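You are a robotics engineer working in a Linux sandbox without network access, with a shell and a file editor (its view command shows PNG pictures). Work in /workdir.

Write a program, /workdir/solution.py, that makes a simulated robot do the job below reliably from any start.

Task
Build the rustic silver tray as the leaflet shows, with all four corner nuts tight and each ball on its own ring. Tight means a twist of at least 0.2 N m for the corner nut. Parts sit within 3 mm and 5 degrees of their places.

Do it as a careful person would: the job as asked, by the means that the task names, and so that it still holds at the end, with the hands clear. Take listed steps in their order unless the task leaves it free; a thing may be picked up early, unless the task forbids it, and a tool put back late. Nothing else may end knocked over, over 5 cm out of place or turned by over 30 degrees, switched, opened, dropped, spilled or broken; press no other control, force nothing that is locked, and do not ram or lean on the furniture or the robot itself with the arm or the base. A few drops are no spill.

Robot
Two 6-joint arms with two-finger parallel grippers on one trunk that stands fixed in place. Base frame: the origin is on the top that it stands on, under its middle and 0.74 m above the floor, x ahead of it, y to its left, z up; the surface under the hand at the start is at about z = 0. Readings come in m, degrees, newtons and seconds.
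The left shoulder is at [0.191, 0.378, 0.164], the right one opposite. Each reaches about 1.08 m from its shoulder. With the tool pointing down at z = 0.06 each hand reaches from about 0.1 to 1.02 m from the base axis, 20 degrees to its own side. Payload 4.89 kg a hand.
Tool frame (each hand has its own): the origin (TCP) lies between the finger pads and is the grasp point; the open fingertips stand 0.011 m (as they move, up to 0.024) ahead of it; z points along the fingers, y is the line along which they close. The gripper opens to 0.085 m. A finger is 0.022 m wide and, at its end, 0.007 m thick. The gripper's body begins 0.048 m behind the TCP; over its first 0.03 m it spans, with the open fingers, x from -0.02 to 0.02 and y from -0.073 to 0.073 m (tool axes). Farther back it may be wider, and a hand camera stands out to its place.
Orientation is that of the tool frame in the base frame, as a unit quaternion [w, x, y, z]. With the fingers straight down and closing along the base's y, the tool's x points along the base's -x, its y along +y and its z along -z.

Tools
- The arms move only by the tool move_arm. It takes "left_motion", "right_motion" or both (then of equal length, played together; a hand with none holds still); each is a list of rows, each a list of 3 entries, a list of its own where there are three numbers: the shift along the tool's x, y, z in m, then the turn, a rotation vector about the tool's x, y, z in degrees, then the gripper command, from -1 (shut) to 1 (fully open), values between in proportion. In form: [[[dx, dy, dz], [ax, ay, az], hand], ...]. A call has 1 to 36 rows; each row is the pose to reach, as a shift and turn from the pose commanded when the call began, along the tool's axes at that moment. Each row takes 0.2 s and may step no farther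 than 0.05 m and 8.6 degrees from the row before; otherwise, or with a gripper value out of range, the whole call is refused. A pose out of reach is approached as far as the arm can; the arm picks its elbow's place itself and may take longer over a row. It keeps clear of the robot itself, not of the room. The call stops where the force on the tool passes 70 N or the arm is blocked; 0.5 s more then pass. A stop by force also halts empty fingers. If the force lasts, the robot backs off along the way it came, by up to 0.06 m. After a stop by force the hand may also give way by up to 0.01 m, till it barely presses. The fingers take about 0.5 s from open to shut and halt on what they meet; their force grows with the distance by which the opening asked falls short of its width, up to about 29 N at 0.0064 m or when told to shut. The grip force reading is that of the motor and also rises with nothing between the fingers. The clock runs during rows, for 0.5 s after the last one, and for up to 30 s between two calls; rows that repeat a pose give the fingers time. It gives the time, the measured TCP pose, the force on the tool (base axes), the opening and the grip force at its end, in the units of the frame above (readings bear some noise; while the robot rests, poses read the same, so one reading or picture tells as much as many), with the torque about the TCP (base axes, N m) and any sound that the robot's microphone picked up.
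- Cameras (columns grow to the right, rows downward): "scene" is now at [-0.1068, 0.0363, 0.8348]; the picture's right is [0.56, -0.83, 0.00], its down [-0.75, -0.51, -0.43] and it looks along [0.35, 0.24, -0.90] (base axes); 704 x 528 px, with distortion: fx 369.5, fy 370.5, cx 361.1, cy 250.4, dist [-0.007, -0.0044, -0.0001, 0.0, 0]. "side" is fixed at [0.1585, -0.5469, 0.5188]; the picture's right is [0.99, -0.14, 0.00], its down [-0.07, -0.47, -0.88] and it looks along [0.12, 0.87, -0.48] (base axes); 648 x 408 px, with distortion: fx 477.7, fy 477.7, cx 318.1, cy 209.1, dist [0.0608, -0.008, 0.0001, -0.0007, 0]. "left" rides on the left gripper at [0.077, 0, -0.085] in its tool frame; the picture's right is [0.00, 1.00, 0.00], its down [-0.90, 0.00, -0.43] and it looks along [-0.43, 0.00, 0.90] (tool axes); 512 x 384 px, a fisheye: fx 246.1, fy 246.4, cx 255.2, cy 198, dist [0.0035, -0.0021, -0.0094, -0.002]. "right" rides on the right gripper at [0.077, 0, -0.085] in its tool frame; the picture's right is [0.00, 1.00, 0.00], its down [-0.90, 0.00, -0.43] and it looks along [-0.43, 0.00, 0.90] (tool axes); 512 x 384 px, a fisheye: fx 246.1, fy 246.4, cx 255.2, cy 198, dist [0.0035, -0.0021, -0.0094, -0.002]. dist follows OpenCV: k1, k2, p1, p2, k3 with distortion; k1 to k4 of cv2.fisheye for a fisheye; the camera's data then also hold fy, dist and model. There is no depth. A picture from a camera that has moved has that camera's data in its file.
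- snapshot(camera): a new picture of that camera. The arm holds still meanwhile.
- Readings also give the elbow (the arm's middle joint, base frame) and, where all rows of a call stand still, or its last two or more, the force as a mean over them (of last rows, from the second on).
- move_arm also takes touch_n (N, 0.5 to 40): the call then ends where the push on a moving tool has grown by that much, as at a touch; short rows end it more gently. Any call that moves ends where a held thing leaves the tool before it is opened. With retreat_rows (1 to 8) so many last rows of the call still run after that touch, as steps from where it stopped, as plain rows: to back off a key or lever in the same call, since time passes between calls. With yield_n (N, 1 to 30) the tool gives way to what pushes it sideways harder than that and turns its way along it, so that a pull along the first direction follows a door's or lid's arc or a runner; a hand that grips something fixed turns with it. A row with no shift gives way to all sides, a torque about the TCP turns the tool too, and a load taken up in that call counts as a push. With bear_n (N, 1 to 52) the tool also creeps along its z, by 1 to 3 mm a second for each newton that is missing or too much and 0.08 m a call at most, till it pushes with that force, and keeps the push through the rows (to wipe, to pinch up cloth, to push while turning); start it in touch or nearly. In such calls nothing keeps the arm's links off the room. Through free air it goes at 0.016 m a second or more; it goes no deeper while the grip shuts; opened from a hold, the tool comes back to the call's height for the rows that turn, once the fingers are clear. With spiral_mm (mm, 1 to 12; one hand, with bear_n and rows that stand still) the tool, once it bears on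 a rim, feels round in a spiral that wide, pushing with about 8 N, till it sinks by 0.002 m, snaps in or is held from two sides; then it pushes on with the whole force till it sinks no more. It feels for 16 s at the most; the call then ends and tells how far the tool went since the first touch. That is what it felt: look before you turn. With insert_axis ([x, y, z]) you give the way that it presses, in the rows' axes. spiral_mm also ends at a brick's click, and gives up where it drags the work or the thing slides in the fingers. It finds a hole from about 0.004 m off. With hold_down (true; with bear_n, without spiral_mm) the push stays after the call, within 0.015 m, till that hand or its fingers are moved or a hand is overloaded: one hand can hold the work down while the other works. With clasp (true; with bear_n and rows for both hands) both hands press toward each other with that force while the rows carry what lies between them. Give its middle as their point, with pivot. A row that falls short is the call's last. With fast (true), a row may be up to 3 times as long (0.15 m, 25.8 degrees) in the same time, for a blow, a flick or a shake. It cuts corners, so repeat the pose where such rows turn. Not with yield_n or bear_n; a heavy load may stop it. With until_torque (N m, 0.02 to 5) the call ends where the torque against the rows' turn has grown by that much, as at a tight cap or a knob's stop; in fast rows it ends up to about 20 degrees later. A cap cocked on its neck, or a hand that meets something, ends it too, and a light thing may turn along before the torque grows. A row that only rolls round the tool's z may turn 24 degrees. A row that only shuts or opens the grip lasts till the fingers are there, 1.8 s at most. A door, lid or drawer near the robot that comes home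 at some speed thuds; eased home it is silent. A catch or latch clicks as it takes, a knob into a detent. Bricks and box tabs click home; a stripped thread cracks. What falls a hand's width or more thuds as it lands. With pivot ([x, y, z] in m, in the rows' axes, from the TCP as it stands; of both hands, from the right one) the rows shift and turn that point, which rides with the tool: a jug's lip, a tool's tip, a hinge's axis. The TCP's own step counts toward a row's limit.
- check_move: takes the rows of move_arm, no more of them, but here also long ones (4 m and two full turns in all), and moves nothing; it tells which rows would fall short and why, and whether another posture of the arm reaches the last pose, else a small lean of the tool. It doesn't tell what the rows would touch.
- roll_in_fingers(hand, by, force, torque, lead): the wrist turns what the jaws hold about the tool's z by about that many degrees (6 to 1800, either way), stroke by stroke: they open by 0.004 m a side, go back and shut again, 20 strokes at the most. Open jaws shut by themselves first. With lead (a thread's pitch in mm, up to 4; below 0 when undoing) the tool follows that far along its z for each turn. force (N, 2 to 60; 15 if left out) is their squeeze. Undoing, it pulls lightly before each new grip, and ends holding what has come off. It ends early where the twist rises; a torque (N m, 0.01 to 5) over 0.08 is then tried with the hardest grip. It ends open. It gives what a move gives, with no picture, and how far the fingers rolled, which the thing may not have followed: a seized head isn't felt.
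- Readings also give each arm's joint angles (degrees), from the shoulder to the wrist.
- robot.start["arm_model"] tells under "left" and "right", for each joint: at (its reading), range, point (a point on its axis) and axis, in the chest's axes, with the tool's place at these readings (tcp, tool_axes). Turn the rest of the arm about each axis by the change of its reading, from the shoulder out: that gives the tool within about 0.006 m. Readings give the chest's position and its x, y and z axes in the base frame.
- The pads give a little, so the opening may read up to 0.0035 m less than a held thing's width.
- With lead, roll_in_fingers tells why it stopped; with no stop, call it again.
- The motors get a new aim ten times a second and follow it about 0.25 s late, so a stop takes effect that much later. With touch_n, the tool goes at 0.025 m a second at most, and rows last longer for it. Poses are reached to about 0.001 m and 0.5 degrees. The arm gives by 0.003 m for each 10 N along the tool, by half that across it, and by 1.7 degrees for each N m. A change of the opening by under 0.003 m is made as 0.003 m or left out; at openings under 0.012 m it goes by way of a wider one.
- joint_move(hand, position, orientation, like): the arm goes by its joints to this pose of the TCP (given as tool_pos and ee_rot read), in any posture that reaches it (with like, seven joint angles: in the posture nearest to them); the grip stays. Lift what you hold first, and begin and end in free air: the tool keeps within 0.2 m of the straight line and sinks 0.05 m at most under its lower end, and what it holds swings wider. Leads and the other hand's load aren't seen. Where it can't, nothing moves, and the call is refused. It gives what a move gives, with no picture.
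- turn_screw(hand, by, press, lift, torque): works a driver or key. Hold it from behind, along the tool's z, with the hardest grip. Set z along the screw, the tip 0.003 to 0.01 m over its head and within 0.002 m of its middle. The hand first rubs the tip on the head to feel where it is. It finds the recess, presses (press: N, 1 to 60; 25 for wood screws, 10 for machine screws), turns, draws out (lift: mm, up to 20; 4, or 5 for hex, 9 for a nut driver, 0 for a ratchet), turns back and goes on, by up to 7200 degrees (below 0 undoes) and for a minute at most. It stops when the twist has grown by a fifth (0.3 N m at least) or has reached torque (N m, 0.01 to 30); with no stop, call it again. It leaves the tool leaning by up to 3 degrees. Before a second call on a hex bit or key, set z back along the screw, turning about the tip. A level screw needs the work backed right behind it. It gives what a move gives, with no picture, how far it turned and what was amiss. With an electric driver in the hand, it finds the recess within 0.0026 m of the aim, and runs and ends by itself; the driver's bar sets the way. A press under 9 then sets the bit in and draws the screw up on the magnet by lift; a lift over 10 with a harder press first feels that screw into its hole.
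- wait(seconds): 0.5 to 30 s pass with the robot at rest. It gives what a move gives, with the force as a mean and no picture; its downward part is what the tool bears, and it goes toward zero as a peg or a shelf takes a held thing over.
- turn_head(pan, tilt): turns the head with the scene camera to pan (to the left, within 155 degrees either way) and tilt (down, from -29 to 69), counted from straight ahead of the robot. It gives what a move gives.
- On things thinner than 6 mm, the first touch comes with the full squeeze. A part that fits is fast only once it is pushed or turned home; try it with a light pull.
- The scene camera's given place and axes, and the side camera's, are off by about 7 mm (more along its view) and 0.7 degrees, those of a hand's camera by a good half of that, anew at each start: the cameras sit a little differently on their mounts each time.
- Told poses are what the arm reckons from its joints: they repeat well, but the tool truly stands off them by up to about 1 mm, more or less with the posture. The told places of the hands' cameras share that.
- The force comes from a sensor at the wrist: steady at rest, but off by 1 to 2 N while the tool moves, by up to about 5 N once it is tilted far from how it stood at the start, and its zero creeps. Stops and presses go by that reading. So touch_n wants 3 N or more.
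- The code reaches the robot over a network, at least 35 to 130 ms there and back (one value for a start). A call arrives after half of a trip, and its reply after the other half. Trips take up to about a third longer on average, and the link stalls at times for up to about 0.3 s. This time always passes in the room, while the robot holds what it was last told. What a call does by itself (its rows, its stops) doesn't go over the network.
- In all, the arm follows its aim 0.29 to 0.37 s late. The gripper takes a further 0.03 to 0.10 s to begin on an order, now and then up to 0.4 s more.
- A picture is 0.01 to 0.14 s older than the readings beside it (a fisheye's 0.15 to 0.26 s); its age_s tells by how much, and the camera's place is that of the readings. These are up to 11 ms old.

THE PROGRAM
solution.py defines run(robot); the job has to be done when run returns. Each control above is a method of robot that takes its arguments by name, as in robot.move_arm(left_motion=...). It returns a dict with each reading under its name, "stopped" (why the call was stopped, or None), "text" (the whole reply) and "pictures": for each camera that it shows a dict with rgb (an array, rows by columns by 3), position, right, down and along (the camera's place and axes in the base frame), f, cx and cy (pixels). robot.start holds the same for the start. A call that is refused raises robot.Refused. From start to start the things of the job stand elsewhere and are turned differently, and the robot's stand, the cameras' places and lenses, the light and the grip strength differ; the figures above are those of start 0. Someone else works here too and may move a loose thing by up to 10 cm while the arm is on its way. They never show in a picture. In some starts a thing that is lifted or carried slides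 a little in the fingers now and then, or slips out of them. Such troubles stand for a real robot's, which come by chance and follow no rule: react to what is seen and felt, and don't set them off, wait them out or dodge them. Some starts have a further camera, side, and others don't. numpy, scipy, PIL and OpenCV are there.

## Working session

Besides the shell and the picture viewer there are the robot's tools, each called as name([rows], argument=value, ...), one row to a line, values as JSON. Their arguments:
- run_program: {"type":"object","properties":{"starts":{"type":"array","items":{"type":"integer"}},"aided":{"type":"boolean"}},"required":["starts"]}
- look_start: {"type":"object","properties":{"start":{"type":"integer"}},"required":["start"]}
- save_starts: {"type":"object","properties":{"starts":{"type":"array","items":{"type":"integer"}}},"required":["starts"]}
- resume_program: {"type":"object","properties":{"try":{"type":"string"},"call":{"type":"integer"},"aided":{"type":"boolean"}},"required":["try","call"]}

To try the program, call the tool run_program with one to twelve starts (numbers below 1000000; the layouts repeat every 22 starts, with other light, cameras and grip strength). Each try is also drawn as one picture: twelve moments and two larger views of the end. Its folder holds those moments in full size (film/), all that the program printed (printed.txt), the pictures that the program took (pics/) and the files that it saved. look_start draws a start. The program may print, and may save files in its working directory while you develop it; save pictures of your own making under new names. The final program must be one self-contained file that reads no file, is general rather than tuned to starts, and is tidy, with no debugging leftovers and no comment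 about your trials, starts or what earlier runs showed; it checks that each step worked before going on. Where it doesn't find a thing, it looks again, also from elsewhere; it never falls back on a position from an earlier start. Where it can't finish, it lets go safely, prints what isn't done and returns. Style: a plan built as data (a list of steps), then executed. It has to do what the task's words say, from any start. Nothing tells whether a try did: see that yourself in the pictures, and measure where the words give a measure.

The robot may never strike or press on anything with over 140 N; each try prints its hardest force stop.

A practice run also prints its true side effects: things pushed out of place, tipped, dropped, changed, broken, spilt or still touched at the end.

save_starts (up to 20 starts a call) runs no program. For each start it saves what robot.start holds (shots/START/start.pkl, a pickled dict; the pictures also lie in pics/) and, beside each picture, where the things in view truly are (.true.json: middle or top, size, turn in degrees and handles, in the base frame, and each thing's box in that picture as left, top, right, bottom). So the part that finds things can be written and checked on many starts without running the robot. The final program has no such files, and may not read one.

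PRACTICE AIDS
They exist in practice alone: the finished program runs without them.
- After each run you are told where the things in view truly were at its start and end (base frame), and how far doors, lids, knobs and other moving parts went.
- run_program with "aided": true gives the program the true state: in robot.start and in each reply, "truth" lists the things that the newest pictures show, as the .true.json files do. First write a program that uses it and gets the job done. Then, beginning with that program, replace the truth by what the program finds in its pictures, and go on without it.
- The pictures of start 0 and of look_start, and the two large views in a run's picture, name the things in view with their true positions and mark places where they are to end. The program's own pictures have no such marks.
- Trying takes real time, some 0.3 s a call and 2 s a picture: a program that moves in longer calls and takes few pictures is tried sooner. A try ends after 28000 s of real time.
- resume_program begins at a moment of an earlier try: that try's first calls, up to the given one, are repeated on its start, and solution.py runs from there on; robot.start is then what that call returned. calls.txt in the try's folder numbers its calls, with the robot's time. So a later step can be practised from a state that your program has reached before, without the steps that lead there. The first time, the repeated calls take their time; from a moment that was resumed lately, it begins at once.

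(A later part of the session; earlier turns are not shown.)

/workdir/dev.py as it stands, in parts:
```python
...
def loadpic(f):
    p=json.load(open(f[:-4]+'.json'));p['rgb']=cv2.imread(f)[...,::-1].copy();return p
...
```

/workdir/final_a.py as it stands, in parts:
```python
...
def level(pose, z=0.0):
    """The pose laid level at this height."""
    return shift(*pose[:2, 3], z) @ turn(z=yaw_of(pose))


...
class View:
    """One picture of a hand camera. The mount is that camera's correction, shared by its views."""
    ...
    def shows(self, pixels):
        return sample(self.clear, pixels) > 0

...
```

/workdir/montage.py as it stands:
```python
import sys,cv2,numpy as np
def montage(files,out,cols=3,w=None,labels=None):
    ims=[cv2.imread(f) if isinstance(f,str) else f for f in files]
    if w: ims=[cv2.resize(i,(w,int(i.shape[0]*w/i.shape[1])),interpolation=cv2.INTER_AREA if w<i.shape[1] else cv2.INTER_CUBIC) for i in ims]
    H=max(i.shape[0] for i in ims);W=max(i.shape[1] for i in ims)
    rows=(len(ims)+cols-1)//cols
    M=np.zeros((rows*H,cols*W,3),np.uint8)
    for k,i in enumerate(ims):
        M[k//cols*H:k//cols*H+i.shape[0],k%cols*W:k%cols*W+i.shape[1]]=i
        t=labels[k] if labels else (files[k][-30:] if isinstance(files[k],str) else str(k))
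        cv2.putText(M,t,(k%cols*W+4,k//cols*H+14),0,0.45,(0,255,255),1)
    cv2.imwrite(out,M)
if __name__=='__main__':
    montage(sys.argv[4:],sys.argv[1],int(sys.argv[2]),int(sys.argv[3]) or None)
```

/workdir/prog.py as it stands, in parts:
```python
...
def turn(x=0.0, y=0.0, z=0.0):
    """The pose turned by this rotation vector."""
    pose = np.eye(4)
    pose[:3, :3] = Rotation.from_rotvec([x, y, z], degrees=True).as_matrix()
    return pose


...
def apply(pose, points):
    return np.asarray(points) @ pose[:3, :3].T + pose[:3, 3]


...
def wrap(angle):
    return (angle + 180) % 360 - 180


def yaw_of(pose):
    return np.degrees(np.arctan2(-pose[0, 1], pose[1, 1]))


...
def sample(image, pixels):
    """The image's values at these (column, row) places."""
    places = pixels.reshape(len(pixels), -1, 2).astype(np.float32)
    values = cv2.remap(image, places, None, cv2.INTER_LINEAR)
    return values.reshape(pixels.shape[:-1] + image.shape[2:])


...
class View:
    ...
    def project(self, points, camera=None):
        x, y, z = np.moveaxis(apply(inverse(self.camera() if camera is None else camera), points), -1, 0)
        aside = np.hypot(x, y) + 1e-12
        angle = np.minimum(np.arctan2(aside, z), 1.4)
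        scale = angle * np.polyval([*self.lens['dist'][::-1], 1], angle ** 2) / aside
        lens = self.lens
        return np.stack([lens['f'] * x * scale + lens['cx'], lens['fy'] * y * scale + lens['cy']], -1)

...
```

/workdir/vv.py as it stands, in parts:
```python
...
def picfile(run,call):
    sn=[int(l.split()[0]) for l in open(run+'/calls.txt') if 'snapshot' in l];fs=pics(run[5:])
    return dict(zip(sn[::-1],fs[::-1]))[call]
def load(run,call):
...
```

View /workdir/v/m1.png

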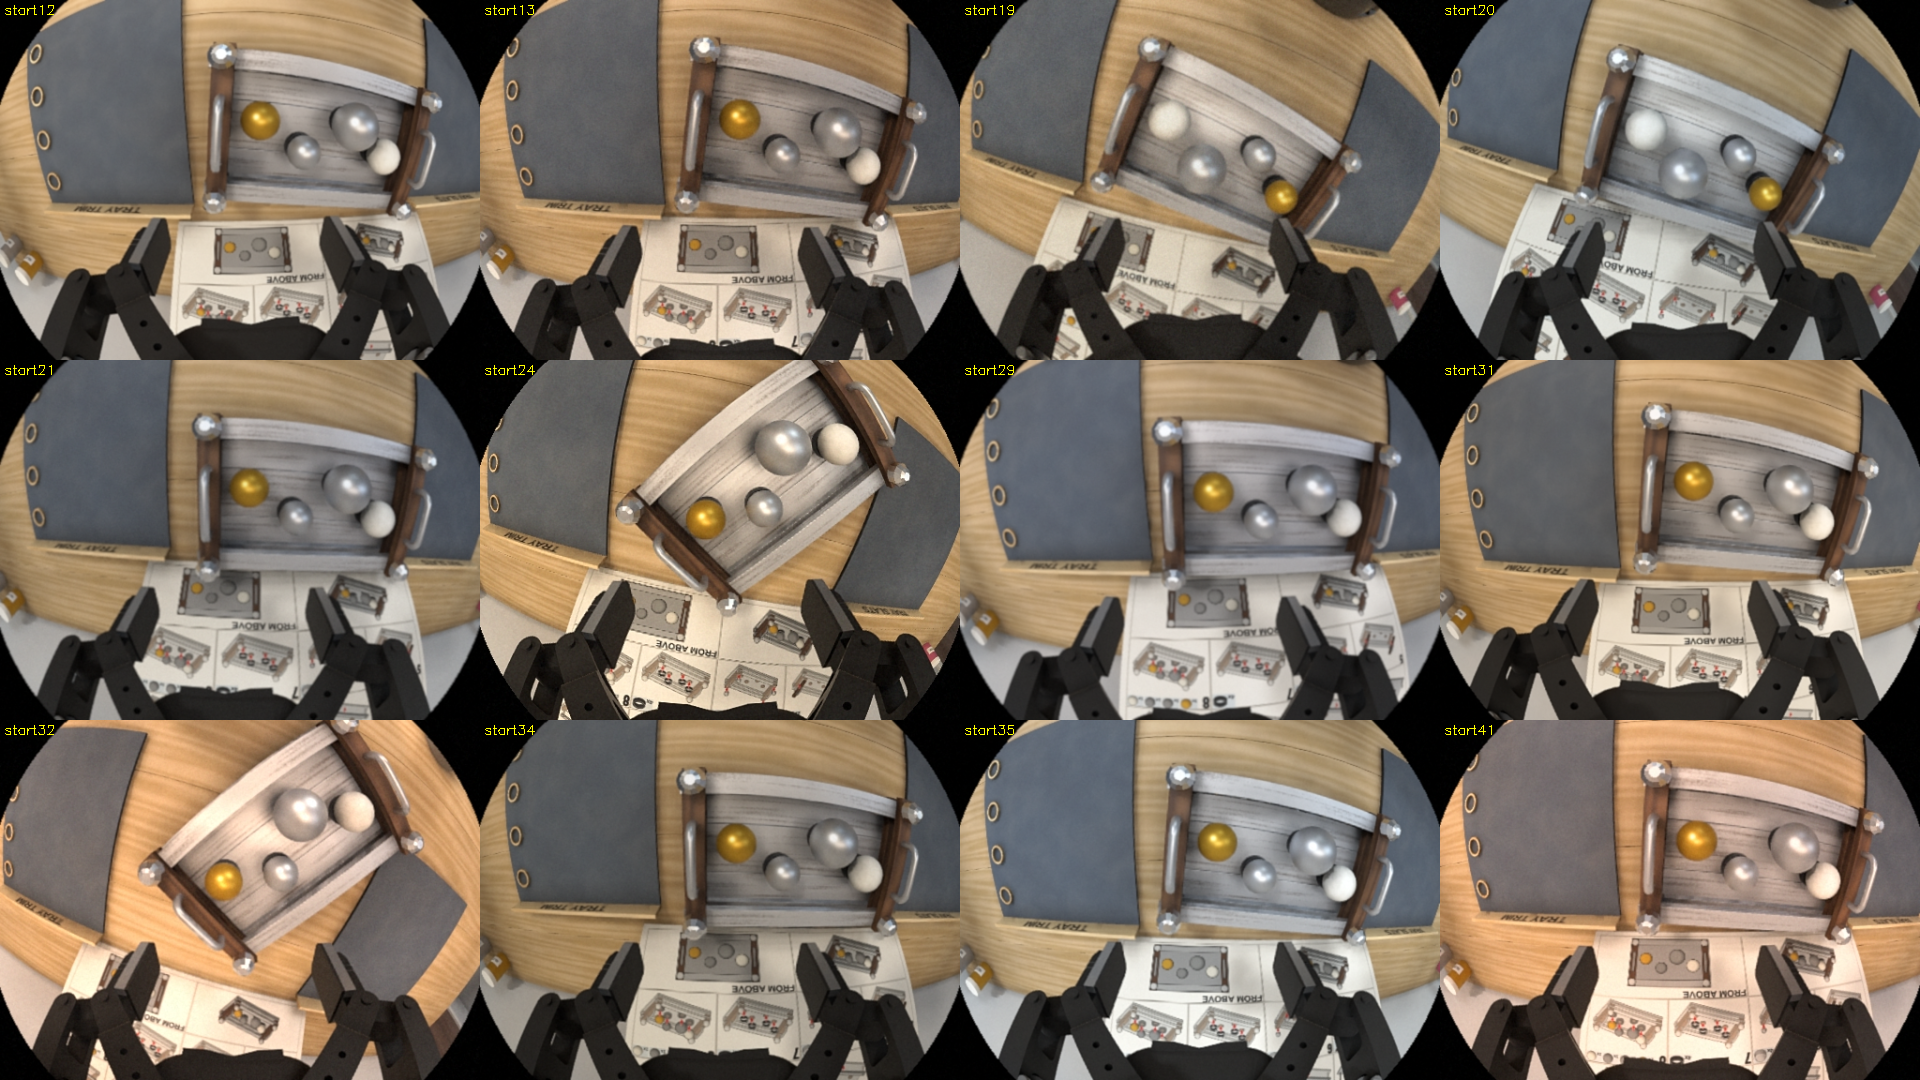

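View /workdir/runs/054_start20/film.png

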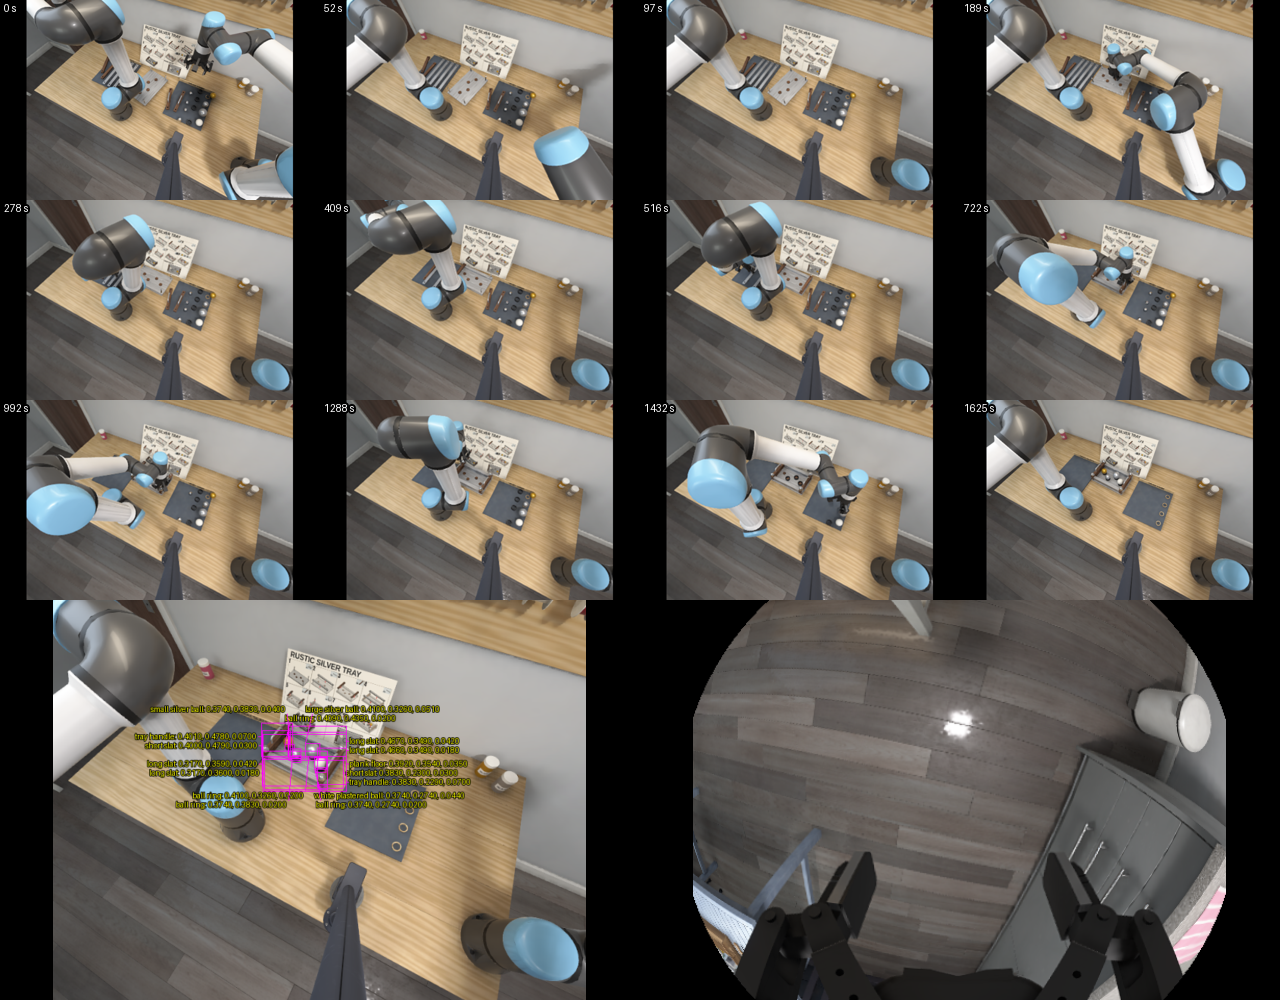

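```bash
cd /workdir; ls runs | grep -E "_start(20|21|12|13|19|24|29|31|32|34|35|41)$" | tr '\n' ' '; echo; python3 - <<'E'
import json,glob
f=sorted(glob.glob('shots/*/*.true.json')+glob.glob('shots/*/pics/*.true.json'))[:3]
for g in f[:3]:
    T=json.load(open(g));T=T.get('things',T) if isinstance(T,dict) else T
    for t in T:
        if 'ring' in t['name'] or 'floor' in t['name']: print(g[-28:],{k:v for k,v in t.items() if k not in('box',)})
E
cat off.py | head -30; python3 - <<'E'
import sys;sys.path.insert(0,'/workdir')
from vv import *
import pickle,glob
ims=[];lab=[]
for s,yaw in ((67,-8),(70,82),(71,-4),(74,-163),(77,102),(85,165)):
    run=f'runs/052_start{s}';F=pickle.load(open(run+'/fits.pkl','rb'))
    f=[f for f in F if f[4]=='floor' and f[8]=='calibrate'][-4]
    v,_=load(run,f[0]);p=f[5]
    if abs(wrap(yaw_of(p)-yaw))>90: p=p@turn(z=180)
    X,Y=np.meshgrid(np.arange(-.15,.15,.0005),np.arange(.1,-.1,-.0005))
    im=sample(v.lens['rgb'],v.project(apply(p,np.dstack([X,Y,0*X+.012]))))
    ims.append(im[...,::-1].copy());lab.append(str(s))
montage(ims,'v/m1.png',3,480,lab)
E
```

```text
054_start12 054_start13 054_start19 054_start20 054_start21 054_start24 054_start29 054_start31 054_start32 054_start34 054_start35 054_start41 
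ts/0/pics/000_left.true.json {'name': 'plank floor', 'centre': [0.296, 0.332, 0.035], 'size': [0.28, 0.18, 0.07], 'yaw': -89.0, 'tilt': 0, 'foot_top_z': [0.0, 0.071]}
ts/0/pics/000_left.true.json {'name': 'ball ring', 'centre': [0.177, -0.024, 0.016], 'size': [0.038, 0.038, 0.015], 'yaw': 119.0, 'tilt': 0, 'foot_top_z': [0.008, 0.023]}
ts/0/pics/000_left.true.json {'name': 'ball ring', 'centre': [0.299, -0.029, 0.016], 'size': [0.038, 0.038, 0.015], 'yaw': -90.0, 'tilt': 0, 'foot_top_z': [0.008, 0.023]}
ts/0/pics/000_left.true.json {'name': 'ball ring', 'centre': [0.372, -0.029, 0.016], 'size': [0.038, 0.038, 0.015], 'yaw': -90.0, 'tilt': 0, 'foot_top_z': [0.008, 0.023]}
ts/0/pics/000_left.true.json {'name': 'ball ring', 'centre': [0.445, -0.029, 0.016], 'size': [0.038, 0.038, 0.015], 'yaw': -90.0, 'tilt': 0, 'foot_top_z': [0.008, 0.023]}
s/0/pics/000_right.true.json {'name': 'plank floor', 'centre': [0.296, 0.332, 0.035], 'size': [0.28, 0.18, 0.07], 'yaw': -89.0, 'tilt': 0, 'foot_top_z': [0.0, 0.071]}
s/0/pics/000_right.true.json {'name': 'ball ring', 'centre': [0.177, -0.024, 0.016], 'size': [0.038, 0.038, 0.015], 'yaw': 119.0, 'tilt': 0, 'foot_top_z': [0.008, 0.023]}
s/0/pics/000_right.true.json {'name': 'ball ring', 'centre': [0.299, -0.029, 0.016], 'size': [0.038, 0.038, 0.015], 'yaw': -90.0, 'tilt': 0, 'foot_top_z': [0.008, 0.023]}
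s/0/pics/000_right.true.json {'name': 'ball ring', 'centre': [0.372, -0.029, 0.016], 'size': [0.038, 0.038, 0.015], 'yaw': -90.0, 'tilt': 0, 'foot_top_z': [0.008, 0.023]}
s/0/pics/000_right.true.json {'name': 'ball ring', 'centre': [0.445, -0.029, 0.016], 'size': [0.038, 0.038, 0.015], 'yaw': -90.0, 'tilt': 0, 'foot_top_z': [0.008, 0.023]}
s/0/pics/000_scene.true.json {'name': 'plank floor', 'centre': [0.296, 0.332, 0.035], 'size': [0.28, 0.18, 0.07], 'yaw': -89.0, 'tilt': 0, 'foot_top_z': [0.0, 0.071]}
s/0/pics/000_scene.true.json {'name': 'ball ring', 'centre': [0.177, -0.024, 0.016], 'size': [0.038, 0.038, 0.015], 'yaw': 119.0, 'tilt': 0, 'foot_top_z': [0.008, 0.023]}
s/0/pics/000_scene.true.json {'name': 'ball ring', 'centre': [0.299, -0.029, 0.016], 'size': [0.038, 0.038, 0.015], 'yaw': -90.0, 'tilt': 0, 'foot_top_z': [0.008, 0.023]}
s/0/pics/000_scene.true.json {'name': 'ball ring', 'centre': [0.372, -0.029, 0.016], 'size': [0.038, 0.038, 0.015], 'yaw': -90.0, 'tilt': 0, 'foot_top_z': [0.008, 0.023]}
s/0/pics/000_scene.true.json {'name': 'ball ring', 'centre': [0.445, -0.029, 0.016], 'size': [0.038, 0.038, 0.015], 'yaw': -90.0, 'tilt': 0, 'foot_top_z': [0.008, 0.023]}
"""offline helpers"""
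import json,glob,cv2,numpy as np
from prog import *
import prog as P
from dev import loadpic
from montage import montage
np.set_printoptions(precision=2,suppress=True,linewidth=200)
c,s=np.cos(np.radians(25.57)),np.sin(np.radians(25.57))
CAM=np.eye(4);CAM[:3,:3]=np.array([[0,1,0],[-c,0,-s],[-s,0,c]]).T;CAM[:3,3]=[.077,0,-.085]
def mkview(f,gap=0.085,mount=None):
    p=loadpic(f);T=np.eye(4);T[:3,:3]=np.array([p['right'],p['down'],p['along']]).T;T[:3,3]=p['position']
    return View(p,T@inverse(CAM),gap,np.zeros(6) if mount is None else mount)
def pics(run): return [f for f in sorted(glob.glob(f'runs/{run}/pics/*.png'),key=lambda f:int(f.split('/')[-1].split('_')[0])) if '/000_' not in f]
def draw(v,things,k=2,mask=True,label=True):
    im=cv2.resize(v.lens['rgb'][...,::-1],None,fx=k,fy=k,interpolation=cv2.INTER_CUBIC)
    if mask:
        cs,_=cv2.findContours(cv2.resize(v.clear,None,fx=k,fy=k,interpolation=0),cv2.RETR_LIST,cv2.CHAIN_APPROX_SIMPLE);cv2.drawContours(im,cs,-1,(255,128,0),1)
    for t in things:
        for p,_,_ in v.outline(t):
            for u in (v.project(apply(t.pose,p))+.5)*k-.5: cv2.circle(im,(int(round(u[0])),int(round(u[1]))),1 if k>2 else 0,(0,0,255),-1)
        u=v.project(t.pose[:3,3])*k
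        if label: cv2.putText(im,f'{t.kind.name[:5]} {t.score:.2f}',(int(u[0])-25,int(u[1])),0,0.4,(0,255,0),1)
    return im
ALL=[FLOOR,LONG_SLAT,SHORT_SLAT,HANDLE,NUT,RING,WHITE_BALL,LARGE_BALL,SMALL_BALL,GOLD_BALL]
```

View /workdir/v/m1.png

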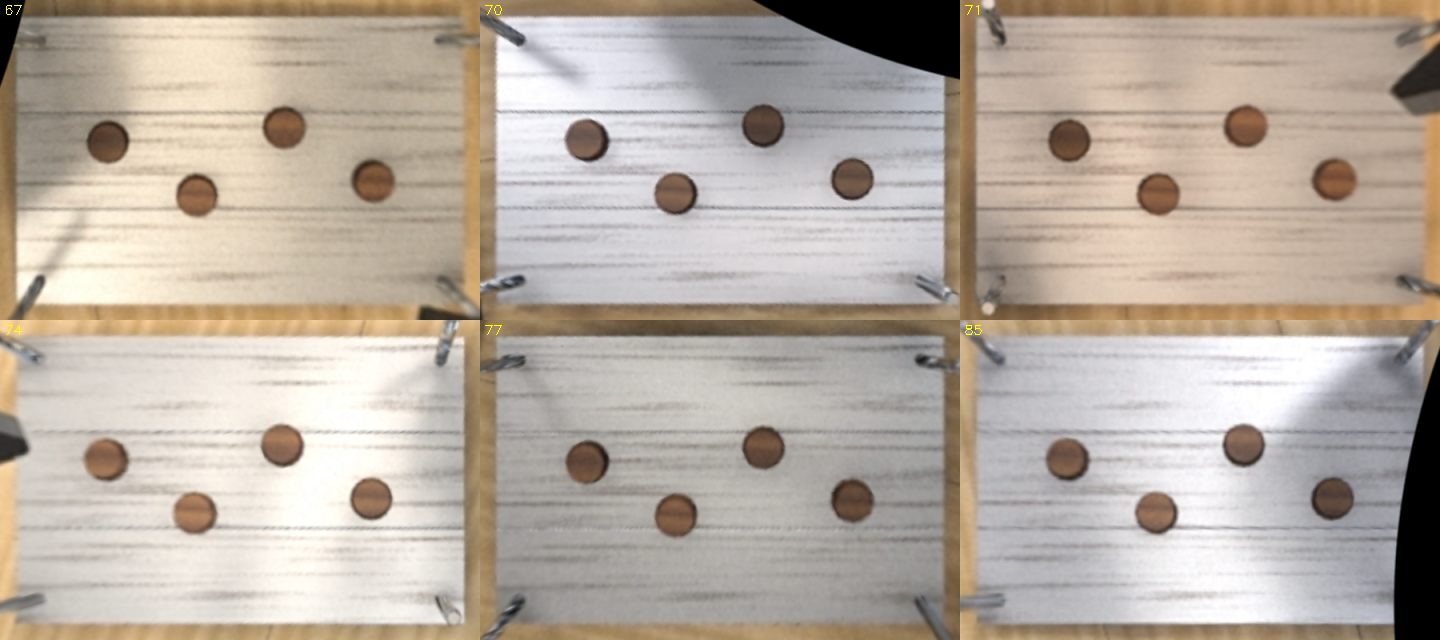

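```bash
cd /workdir
cat > grain.py <<'E'
from vv import *
import pickle,glob,json,re,os
YAW={}
for g in glob.glob('shots/*/pics/000_*.true.json'):
    T=json.load(open(g));T=T.get('things',T) if isinstance(T,dict) else T
    for t in T:
        if t['name']=='plank floor': YAW[int(g.split('/')[1])%22]=t['yaw']
YAW.setdefault(20,169);YAW.setdefault(21,157)
def cases(pat):
    for run in sorted(glob.glob(pat)):
        if not os.path.exists(run+'/fits.pkl'): continue
        s=int(run.split('start')[1]);F=[f for f in pickle.load(open(run+'/fits.pkl','rb')) if f[4]=='floor' and len(f)>8 and f[8]=='calibrate']
        if len(F)<16 or s%22 not in YAW: continue
        for G in (F[-12:-8],F[-4:]):
            p=G[0][5]
            if abs(wrap(yaw_of(p)-YAW[s%22]))>90: p=p@turn(z=180)
            yield run,level(p),[View(loadpic(picfile(run,f[0])),f[2],0.085,f[1]) for f in G]
if __name__=='__main__':
    print(sorted(YAW.items()))
    X,Y=np.meshgrid(np.arange(-.14,.1401,.001),np.arange(-.09,.0901,.0005));acc=0;n=0
    for run,p,views in cases('runs/052_*'):
        for v in views:
            px=v.project(apply(p,np.dstack([X,Y,0*X+.012])));t=sample(v.tones,px)[...,0];sh=v.shows(px)
            d=np.clip(np.roll(t,6,0)+np.roll(t,-6,0)-2*t,-.3,.3);ok=sh&np.roll(sh,6,0)&np.roll(sh,-6,0)
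            acc=acc+d*ok;n=n+ok
    m=acc/(n+1);a=ndimage.uniform_filter1d(m-m[::-1,::-1],31,axis=1)
    ok=(abs(X)<.095)&(abs(Y)<.082)&(abs(Y)>.04)
    a=a*ok
    for k in range(10):
        i=np.unravel_index(a.argmax(),a.shape);print(round(X[i],3),round(Y[i],4),round(a[i],3),round(ndimage.uniform_filter1d(m,31,axis=1)[i],3))
        a[(abs(X-X[i])<.03)&(abs(Y-Y[i])<.004)]=0
E
python3 grain.py
```

```text
[(0, -89.0), (1, -8.0), (2, 15.0), (3, -159.0), (4, 82.0), (5, -4.0), (6, -17.0), (7, -91.0), (8, -163.0), (9, -83.0), (10, -17.0), (11, 102.0), (12, -24.0), (13, -83.0), (14, -90.0), (15, 169.0), (16, 10.0), (17, -92.0), (18, -12.0), (19, 165.0), (20, 169), (21, 157)]
0.014 0.0765 0.278 0.179
0.035 0.061 0.267 0.242
0.094 0.045 0.257 0.081
-0.095 -0.0415 0.254 0.181
-0.006 -0.0725 0.238 0.187
-0.065 -0.0415 0.218 0.19
-0.085 -0.066 0.207 0.208
-0.095 -0.0495 0.186 0.195
-0.045 -0.065 0.181 0.092
-0.04 0.046 0.181 0.134
```

```bash
cd /workdir && cmp solution.py final_a.py && echo same && wc solution.py && ls
```

```text
same
 2037 12121 99918 solution.py
__pycache__
both.sh
build.py
cases.pkl
dev.py
devrun.py
ds.pkl
ds.py
e1.py
e2.py
e3.py
e4.py
e5.py
e6.py
ed.py
ev1.py
ev10.py
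ev11.py
ev12.py
ev13.py
ev14.py
ev15.py
ev16.py
ev17.py
ev18.py
ev19.py
ev2.py
ev20.py
ev21.py
ev3.py
ev4.py
ev5.py
ev6.py
ev7.py
ev8.py
ev9.py
exp1.py
exp2.py
exp3.py
exp4.py
final_a.py
geo.py
geo2.py
grain.py
lg.sh
mc.txt
montage.py
o1.txt
o2.txt
off.py
pics
prog.py
runs
shots
show.py
sim1.py
sim2.py
slides.py
solution.py
src
src_v1
src_v2
src_v3
src_v4
src_v5
src_v6
st.sh
start0
t1.py
t10.py
t11.py
t12.py
t13.py
t14.py
t15.py
t16.py
t17.py
t18.py
t19.py
t2.py
t20.py
t21.py
t22.py
t23.py
t24.py
t25.py
t26.py
t27.py
t28.py
t3.py
t4.py
t5.py
t6.py
t7.py
t8.py
t9.py
terms0.pkl
terms1.pkl
v
vf.py
vv.py
x.npy
```

```bash
cd /workdir && cat src/5_bench.py && cat grain.py
```

```text
# ---------------------------------------------------------------- what is on the bench

KIT = {LONG_SLAT: 4, SHORT_SLAT: 2, HANDLE: 2, NUT: 4, RING: 4,
       WHITE_BALL: 1, LARGE_BALL: 1, SMALL_BALL: 1, GOLD_BALL: 1}
BARE_PEGS = tuple(Thing(PEG, shift(*peg, FLOOR.height)) for peg in PEGS)
MAP_CELL, MAP_CORNER = 0.004, np.array([0.0, -1.0])
HOVER_HEIGHT = 0.15
# How far ahead and how high the hands pass along the bench; each further survey takes the next.
OUTLOOKS = [(0.335, 0.3), (0.39, 0.3), (0.31, 0.25)]
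MOUNT_SPREAD = [0.003, 0.003, 0.005, 0.4, 0.4, 0.4]


class Bench:
    """Finds the tray and the loose parts, and keeps track of them."""

    def __init__(self, robot):
        readings = dict(robot.start)
        self.arms = [Arm(robot, hand, readings) for hand in SIDES]
        self.tray = None
        self.mounted = []
        self.loose = []
        self.refuted = []
        self.surveys = 0
        self.free_map = None
        self.back = 0.7
        self.ends = (-1.0, 1.0)

    def use(self, arm):
        for other in self.arms:
            if other is not arm:
                other.park()
        return arm

    def built(self):
        """The parts on the tray, in the base frame."""
        return [thing.moved(self.tray.pose) for thing in self.mounted]

    def mount(self, thing):
        """Notes a part as built in."""
        self.set_mounted(self.mounted + [thing.moved(inverse(self.tray.pose))])
        self.loose = [other for other in self.loose if self.could_be_loose(other)]

    def set_mounted(self, things):
        """With parts on it, the tray is seen by its pegs, and once rings hide these, by the top of its frame."""
        rim = tuple(thing for thing in things if thing.kind.shape in ('slat', 'nut') and thing.pose[2, 3] > 0.03)
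        marks = rim if any(thing.kind is RING for thing in things) else BARE_PEGS
        self.mounted, self.tray = things, replace(self.tray, kind=TRAY, marks=marks)

    def known(self, kind):
        """The loose parts of a kind, upright or not."""
        return [thing for thing in self.loose if part_of(thing.kind) is kind]

    def wanted(self, kind):
        """How many parts of a kind are still to be built in."""
        return KIT[kind] - sum(thing.kind is kind for thing in self.mounted)

    def missing(self, kind):
        return self.wanted(kind) > len(self.known(kind))

    def solids(self, things):
        """These things, with the whole tray as far as it is built."""
        halves = [FLOOR.length / 2, FLOOR.width / 2, FLOOR.height / 2]
        boards = (self.tray.pose @ shift(z=FLOOR.height / 2), halves, 0.0)
        return Obstacles([self.tray, *self.built(), *things], [boards])

    def could_be_loose(self, thing):
        """Whether any of a thing's kind are left, and its spot is not taken by the tray."""
        room = self.solids([]).distance(apply(thing.pose, spine(thing.kind)))
        return self.wanted(part_of(thing.kind)) > 0 and room > (0.008 if part_of(thing.kind) is NUT else 0.002)

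    def look_alikes(self, kind):
        """The kind, with the loose ones that might be taken for it."""
        return [other for other in KIT
                if self.wanted(other) and other.colour == kind.colour and (other.length > 0.1) == (kind.length > 0.1)]

    def on_tray(self, thing):
        return floor_gap(self.tray.pose, thing) < 0.01

    def hemmed_in(self, thing):
        """Whether a thing lies so near the tray that its walls are in the gripper's way."""
        return floor_gap(self.tray.pose, thing) < 0.052

    def obstacles(self, but=None, signs=False):
        """All known things but one, the leaflet, and if asked the signs behind the mats."""
        extra = [(shift(self.back + 0.025) @ turn(y=31) @ shift(0.05, 0, 0.15), [0.05, 2, 0.16], 0.0)]
        if signs:
            extra.append((shift(self.back + 0.01), [0.01, 2, 0.04], 0.0))
        return Obstacles([self.tray, *self.built(), *(thing for thing in self.loose if thing is not but)], extra)

    def overview(self, arm, pose):
        self.use(arm).opening = FULL_GAP
        arm.travel(arm.raised(pose, pose[2, 3]), pose[2, 3])
        return arm.look()

    def plausible(self, thing, view):
        """Whether a sighting can be a loose part, and is no print, no glint in mid-air and no known illusion."""
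        x, y, z = thing.pose[:3, 3]
        within = x < self.back + 0.1 and self.ends[0] < y < self.ends[1] and -0.006 < z < 0.1
        refutals = sum(thing.kind is other.kind and overlap(thing, other) for other in self.refuted)
        if not within or refutals > 1 or not self.could_be_loose(thing):
            return False
        if thing.kind.length > 0.1:
            return True
        bearers = self.solids([other for other in self.loose if other.kind.length > 0.1 or other.kind is RING])
        rests = z < 0.018 or bearers.distance(thing.pose[None, :3, 3]) < 0.006
        return rests and (view.stands_out(thing) or (bool(self.mounted) and self.on_tray(thing) and z > 0.005))

    def note(self, things, view):
        """Adds what was seen in a view to the known loose parts, and returns it."""
        seen = distinct(thing for thing in things if self.plausible(thing, view))
        older = [thing for thing in self.loose
                 if not any(thing.kind.colour == new.kind.colour and overlap(thing, new) for new in seen)]
        self.loose = distinct(older + seen)
        return seen

    def past_tray(self, views, kind):
        """For a small kind, the views less all of the tray that stands higher than it would on the floor."""
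        hiding = [self.tray, *self.built()] if kind.length < 0.1 else []
        return [view.without(hiding, FLOOR.height + kind.height) for view in views]

    def verified(self, thing, views, allowance):
        """A thing as it is measured in the views, or None if they don't bear it out."""
        thing = measure(thing, self.past_tray(views, thing.kind))
        shown = sure(thing, allowance) and any(view.has_colours(thing) for view in views)
        return thing if shown and self.could_be_loose(thing) else None

    def survey(self):
        """Looks along the bench from its middle outward, and calibrates both hand cameras on the floor."""
        ahead, height = OUTLOOKS[self.surveys % len(OUTLOOKS)]
        self.surveys += 1
        views, floors = [], []
        for arm in self.arms:
            for aside in (0.1, 0.3, 0.5, 0.7):
                view = self.overview(arm, shift(ahead, aside * arm.side, height) @ DOWN)
                views.append(view)
                floors += detect(view, Thing(FLOOR, shift(*view.tool[:2, 3]), marks=BARE_PEGS), 0.2)
        if not floors:
            raise Trouble('the floor is not in sight')
        self.tray = distinct(floors)[0]
        for arm in sorted(self.arms, key=lambda arm: -np.linalg.norm(arm.base - self.tray.pose[:2, 3])):
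            self.calibrate(arm)
        seen = [thing for view in views for thing in self.note(on_bench(view, KIT, view.tool[:2, 3], 0.23), view)]
        ends = [abs(thing.pose[0, 0]) * LONG_SLAT.length / 2 + thing.pose[0, 3]
                for thing in seen if thing.kind is LONG_SLAT]
        if not ends:
            raise Trouble('no long slat is in sight')
        self.back = np.median(ends) + 0.012
        self.map_bench(views)
        seen = distinct(thing for thing in seen
                        if thing.pose[0, 3] < self.back + 0.01 and self.ends[0] < thing.pose[1, 3] < self.ends[1])
        self.loose = [thing for kind, count in KIT.items() for thing in [t for t in seen if t.kind is kind][:count]]

    def views_of_tray(self, arm):
        """Tool poses from which an arm sees the whole tray, from three sides."""
        out = self.tray.pose[:2, 3] - arm.base
        point = arm.base + unit(out) * np.clip(np.linalg.norm(out), 0.3, 0.76)
        over = shift(*point) @ turn(z=np.degrees(np.arctan2(out[1], out[0])))
        return [over @ shift(0, y, z) @ turn(z=yaw) @ DOWN
                for y, z, yaw in ((0.06, 0.2, 0), (0, 0.15, 100), (0, 0.15, -100), (-0.06, 0.2, 0))]

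    def calibrate(self, arm):
        """Finds how a hand's camera really sits: where the floor is the same in views from all sides."""
        views = []
        for pose in self.views_of_tray(arm):
            self.use(arm).travel(pose, 0.16)
            views.append(arm.look())
        seen = detect(views[0], self.tray, 0.15)
        if not seen:
            raise Trouble('the floor is no longer where it was')
        spread = [0.01, 0.01, 0, 0, 0, 3]
        floor = fit(seen[0], views, spread, (10, 6, 4, 2, 2), MOUNT_SPREAD)
        floor = fit(replace(floor, pose=level(floor.pose)), views, spread, (4, 2, 2), MOUNT_SPREAD)
        if min(match(floor, [view]) for view in views) < 0.7:
            arm.mount[:] = 0
            raise Trouble(f'the {arm.hand} camera\'s views of the floor disagree')
        self.tray = floor

    def track(self, views):
        """Refines the tray's pose in these views. Returns whether they show it about where it was."""
        if self.tray.marks[0].kind is PEG:
            views = [view.without(self.built() + list(filter(self.on_tray, self.loose))) for view in views]
        tray = refit(self.tray, views, lying_spread(TRAY))
        if not sure(tray) or apart(tray.pose, self.tray.pose) > 0.01:
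            return False
        self.tray = replace(tray, pose=level(tray.pose))
        return True

    def spot_tray(self, arm):
        """Looks at the tray from above, from more sides if need be. Returns the view that shows it, or None.

        The pegs' pattern repeats itself, so a tray that has moved has to show itself whole.
        """
        for pose in self.views_of_tray(arm):
            self.use(arm).travel(pose, 0.3 if arm.held else 0.2)
            view = arm.look().without([arm.load()] if arm.held else [])
            if self.track([view]):
                return view
            for tray in detect(view, self.tray, 0.15):
                if np.sum(view.shares(tray) > 0.35) >= max(4, len(tray.marks) - 1):
                    self.tray = replace(tray, pose=level(tray.pose))
                    return view
        return None

    def find_tray(self, arm):
        view = self.spot_tray(arm)
        if view is None:
            raise Trouble('the tray is not in sight')
        return view

    def look_twice(self, arm, point, yaw=0, height=0.23):
        """Views of a spot from two sides."""
        out = point - arm.base
        point = arm.base + unit(out) * np.clip(np.linalg.norm(out) + 0.03, 0.31, 0.74)
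        over = shift(*point, height) @ turn(z=arm.heading(point) + yaw)
        self.use(arm).opening = FULL_GAP
        views = []
        for side in (1, -1):
            arm.travel(arm.raised(over @ shift(0.03 * side, 0.06 * side) @ DOWN, height))
            views.append(arm.look())
        return views

    def look_round(self, arm, kind, point):
        """Looks from four sides for a part round a spot, however it may lie there, and for its neighbours."""
        views = self.look_twice(arm, point) + self.look_twice(arm, point, 90)
        alikes = self.look_alikes(kind)
        others = on_bench(views[0], [other for other in KIT if self.wanted(other) and other not in alikes], point, 0.16)
        near = [thing for thing in self.loose if apart(thing.pose, shift(*point)) < 0.12]
        self.loose = [thing for thing in self.loose if thing not in near]
        found = [self.verified(thing, views, 0.12 * (thing in near))
                 for thing in near + list(filter(self.could_be_loose, others))]
        for alike in alikes:
            clear = self.past_tray(views, alike)
            if alike is NUT:
                found += detect_nuts(clear, point, 0.16)
            else:
                found += [thing for way in ways_to_lie(alike) for thing in detect_anywhere(clear, way, point, 0.16)]
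        self.note(filter(None, found), views[0])

    def refute(self, arm, thing):
        """Forgets a thing that has proved not to lie as it was seen, and looks round for it."""
        self.loose.remove(thing)
        self.refuted.append(thing)
        self.look_round(arm, part_of(thing.kind), thing.pose[:2, 3])

    def search(self, kind, last_seen):
        """Looks over the bench, from where a part was last seen outward, till all of its kind are accounted for."""
        points = [np.array([x, y]) for x in (0.2, 0.42) for y in np.arange(self.ends[0] + 0.12, self.ends[1], 0.21)]
        for point in sorted([self.tray.pose[:2, 3], *points], key=lambda point: apart(shift(*point), last_seen)):
            if not self.missing(kind):
                return
            self.look_round(min(self.arms, key=lambda arm: abs(np.linalg.norm(point - arm.base) - 0.45)), kind, point)
        self.refuted = []

    def map_bench(self, views):
        """Notes each cell's distance from anything that is neither bare bench nor the floor; below zero, within it."""
        cells = np.moveaxis(np.indices((160, 500)), 0, -1) * MAP_CELL + MAP_CORNER
        ground = np.dstack([cells, np.full(cells.shape[:2], MAT_TOP / 2)])
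        on_floor = abs(apply(inverse(self.tray.pose), ground)[..., :2])
        free = (on_floor < [FLOOR.length / 2 + 0.006, FLOOR.width / 2 + 0.006]).all(axis=2)
        for view in views:
            pixels = view.project(ground)
            near = abs(ground[..., 1] - view.tool[1, 3]) < 0.22
            free |= near & view.shows(pixels) & is_colour(sample(view.tones, pixels), 'bench')
        free &= ground[..., 0] < self.back + 0.028
        free = cv2.morphologyEx(free.astype(np.uint8), cv2.MORPH_CLOSE, np.ones((4, 4), np.uint8))
        self.free_map = (ndimage.distance_transform_edt(free) - ndimage.distance_transform_edt(1 - free)) * MAP_CELL
        bare = ground[self.free_map > 0.015][:, 1]
        self.ends = (min(bare.min(), 0.0) - 0.04, max(bare.max(), 0.0) + 0.04)

    def margin(self, kind, poses):
        """How much free bench there is round a part at each of these poses."""
        grid = [(x * kind.length / 2, y * kind.width / 2, 0, 1)
                for x in np.linspace(-1, 1, 15) for y in np.linspace(-1, 1, 9)]
        x, y = np.moveaxis((poses[..., :2, :] @ np.transpose(grid) - MAP_CORNER[:, None]) / MAP_CELL, -2, 0)
        return ndimage.map_coordinates(self.free_map, [x, y], order=1).min(axis=-1)


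def spine(kind):
    """Points through the middle of a part."""
    reach = max(0.0, kind.length / 2 - 0.02)
    return np.linspace([-reach, 0, kind.height / 2], [reach, 0, kind.height / 2], 25)


def floor_gap(floors, thing):
    """How far the middle of a thing stays from a floor at each of these poses, seen from above."""
    points = np.insert(apply(thing.pose, spine(thing.kind)[::3]), 3, 1, axis=1).T
    beyond = abs(inverse(floors) @ points)[..., :2, :] - [[FLOOR.length / 2], [FLOOR.width / 2]]
    return np.linalg.norm(np.maximum(beyond, 0), axis=-2).min(axis=-1)


def anchors(kind):
    """The points of a part that have to meet the tray: a slat's holes, or the middle."""
    return [(*hole, 0) for hole in holes(kind)] if kind.shape == 'slat' else [(0, 0, 0)]


def misfit(thing, place):
    """How far, on the level, a part is from a place, whichever way round it lies."""
    points = apply(thing.pose, anchors(thing.kind))[:, :2]
    wanted = apply(place, anchors(thing.kind))[:, :2]
    return min(np.linalg.norm(points - order, axis=1).max() for order in (wanted, wanted[::-1]))
from vv import *
import pickle,glob,json,re,os
YAW={}
for g in glob.glob('shots/*/pics/000_*.true.json'):
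    T=json.load(open(g));T=T.get('things',T) if isinstance(T,dict) else T
    for t in T:
        if t['name']=='plank floor': YAW[int(g.split('/')[1])%22]=t['yaw']
YAW.setdefault(20,169);YAW.setdefault(21,157)
def cases(pat):
    for run in sorted(glob.glob(pat)):
        if not os.path.exists(run+'/fits.pkl'): continue
        s=int(run.split('start')[1]);F=[f for f in pickle.load(open(run+'/fits.pkl','rb')) if f[4]=='floor' and len(f)>8 and f[8]=='calibrate']
        if len(F)<16 or s%22 not in YAW: continue
        for G in (F[-12:-8],F[-4:]):
            p=G[0][5]
            if abs(wrap(yaw_of(p)-YAW[s%22]))>90: p=p@turn(z=180)
            yield run,level(p),[View(loadpic(picfile(run,f[0])),f[2],0.085,f[1]) for f in G]
if __name__=='__main__':
    print(sorted(YAW.items()))
    X,Y=np.meshgrid(np.arange(-.14,.1401,.001),np.arange(-.09,.0901,.0005));acc=0;n=0
    for run,p,views in cases('runs/052_*'):
        for v in views:
            px=v.project(apply(p,np.dstack([X,Y,0*X+.012])));t=sample(v.tones,px)[...,0];sh=v.shows(px)
            d=np.clip(np.roll(t,6,0)+np.roll(t,-6,0)-2*t,-.3,.3);ok=sh&np.roll(sh,6,0)&np.roll(sh,-6,0)
            acc=acc+d*ok;n=n+ok
    m=acc/(n+1);a=ndimage.uniform_filter1d(m-m[::-1,::-1],31,axis=1)
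    ok=(abs(X)<.095)&(abs(Y)<.082)&(abs(Y)>.04)
    a=a*ok
    for k in range(10):
        i=np.unravel_index(a.argmax(),a.shape);print(round(X[i],3),round(Y[i],4),round(a[i],3),round(ndimage.uniform_filter1d(m,31,axis=1)[i],3))
        a[(abs(X-X[i])<.03)&(abs(Y-Y[i])<.004)]=0
```

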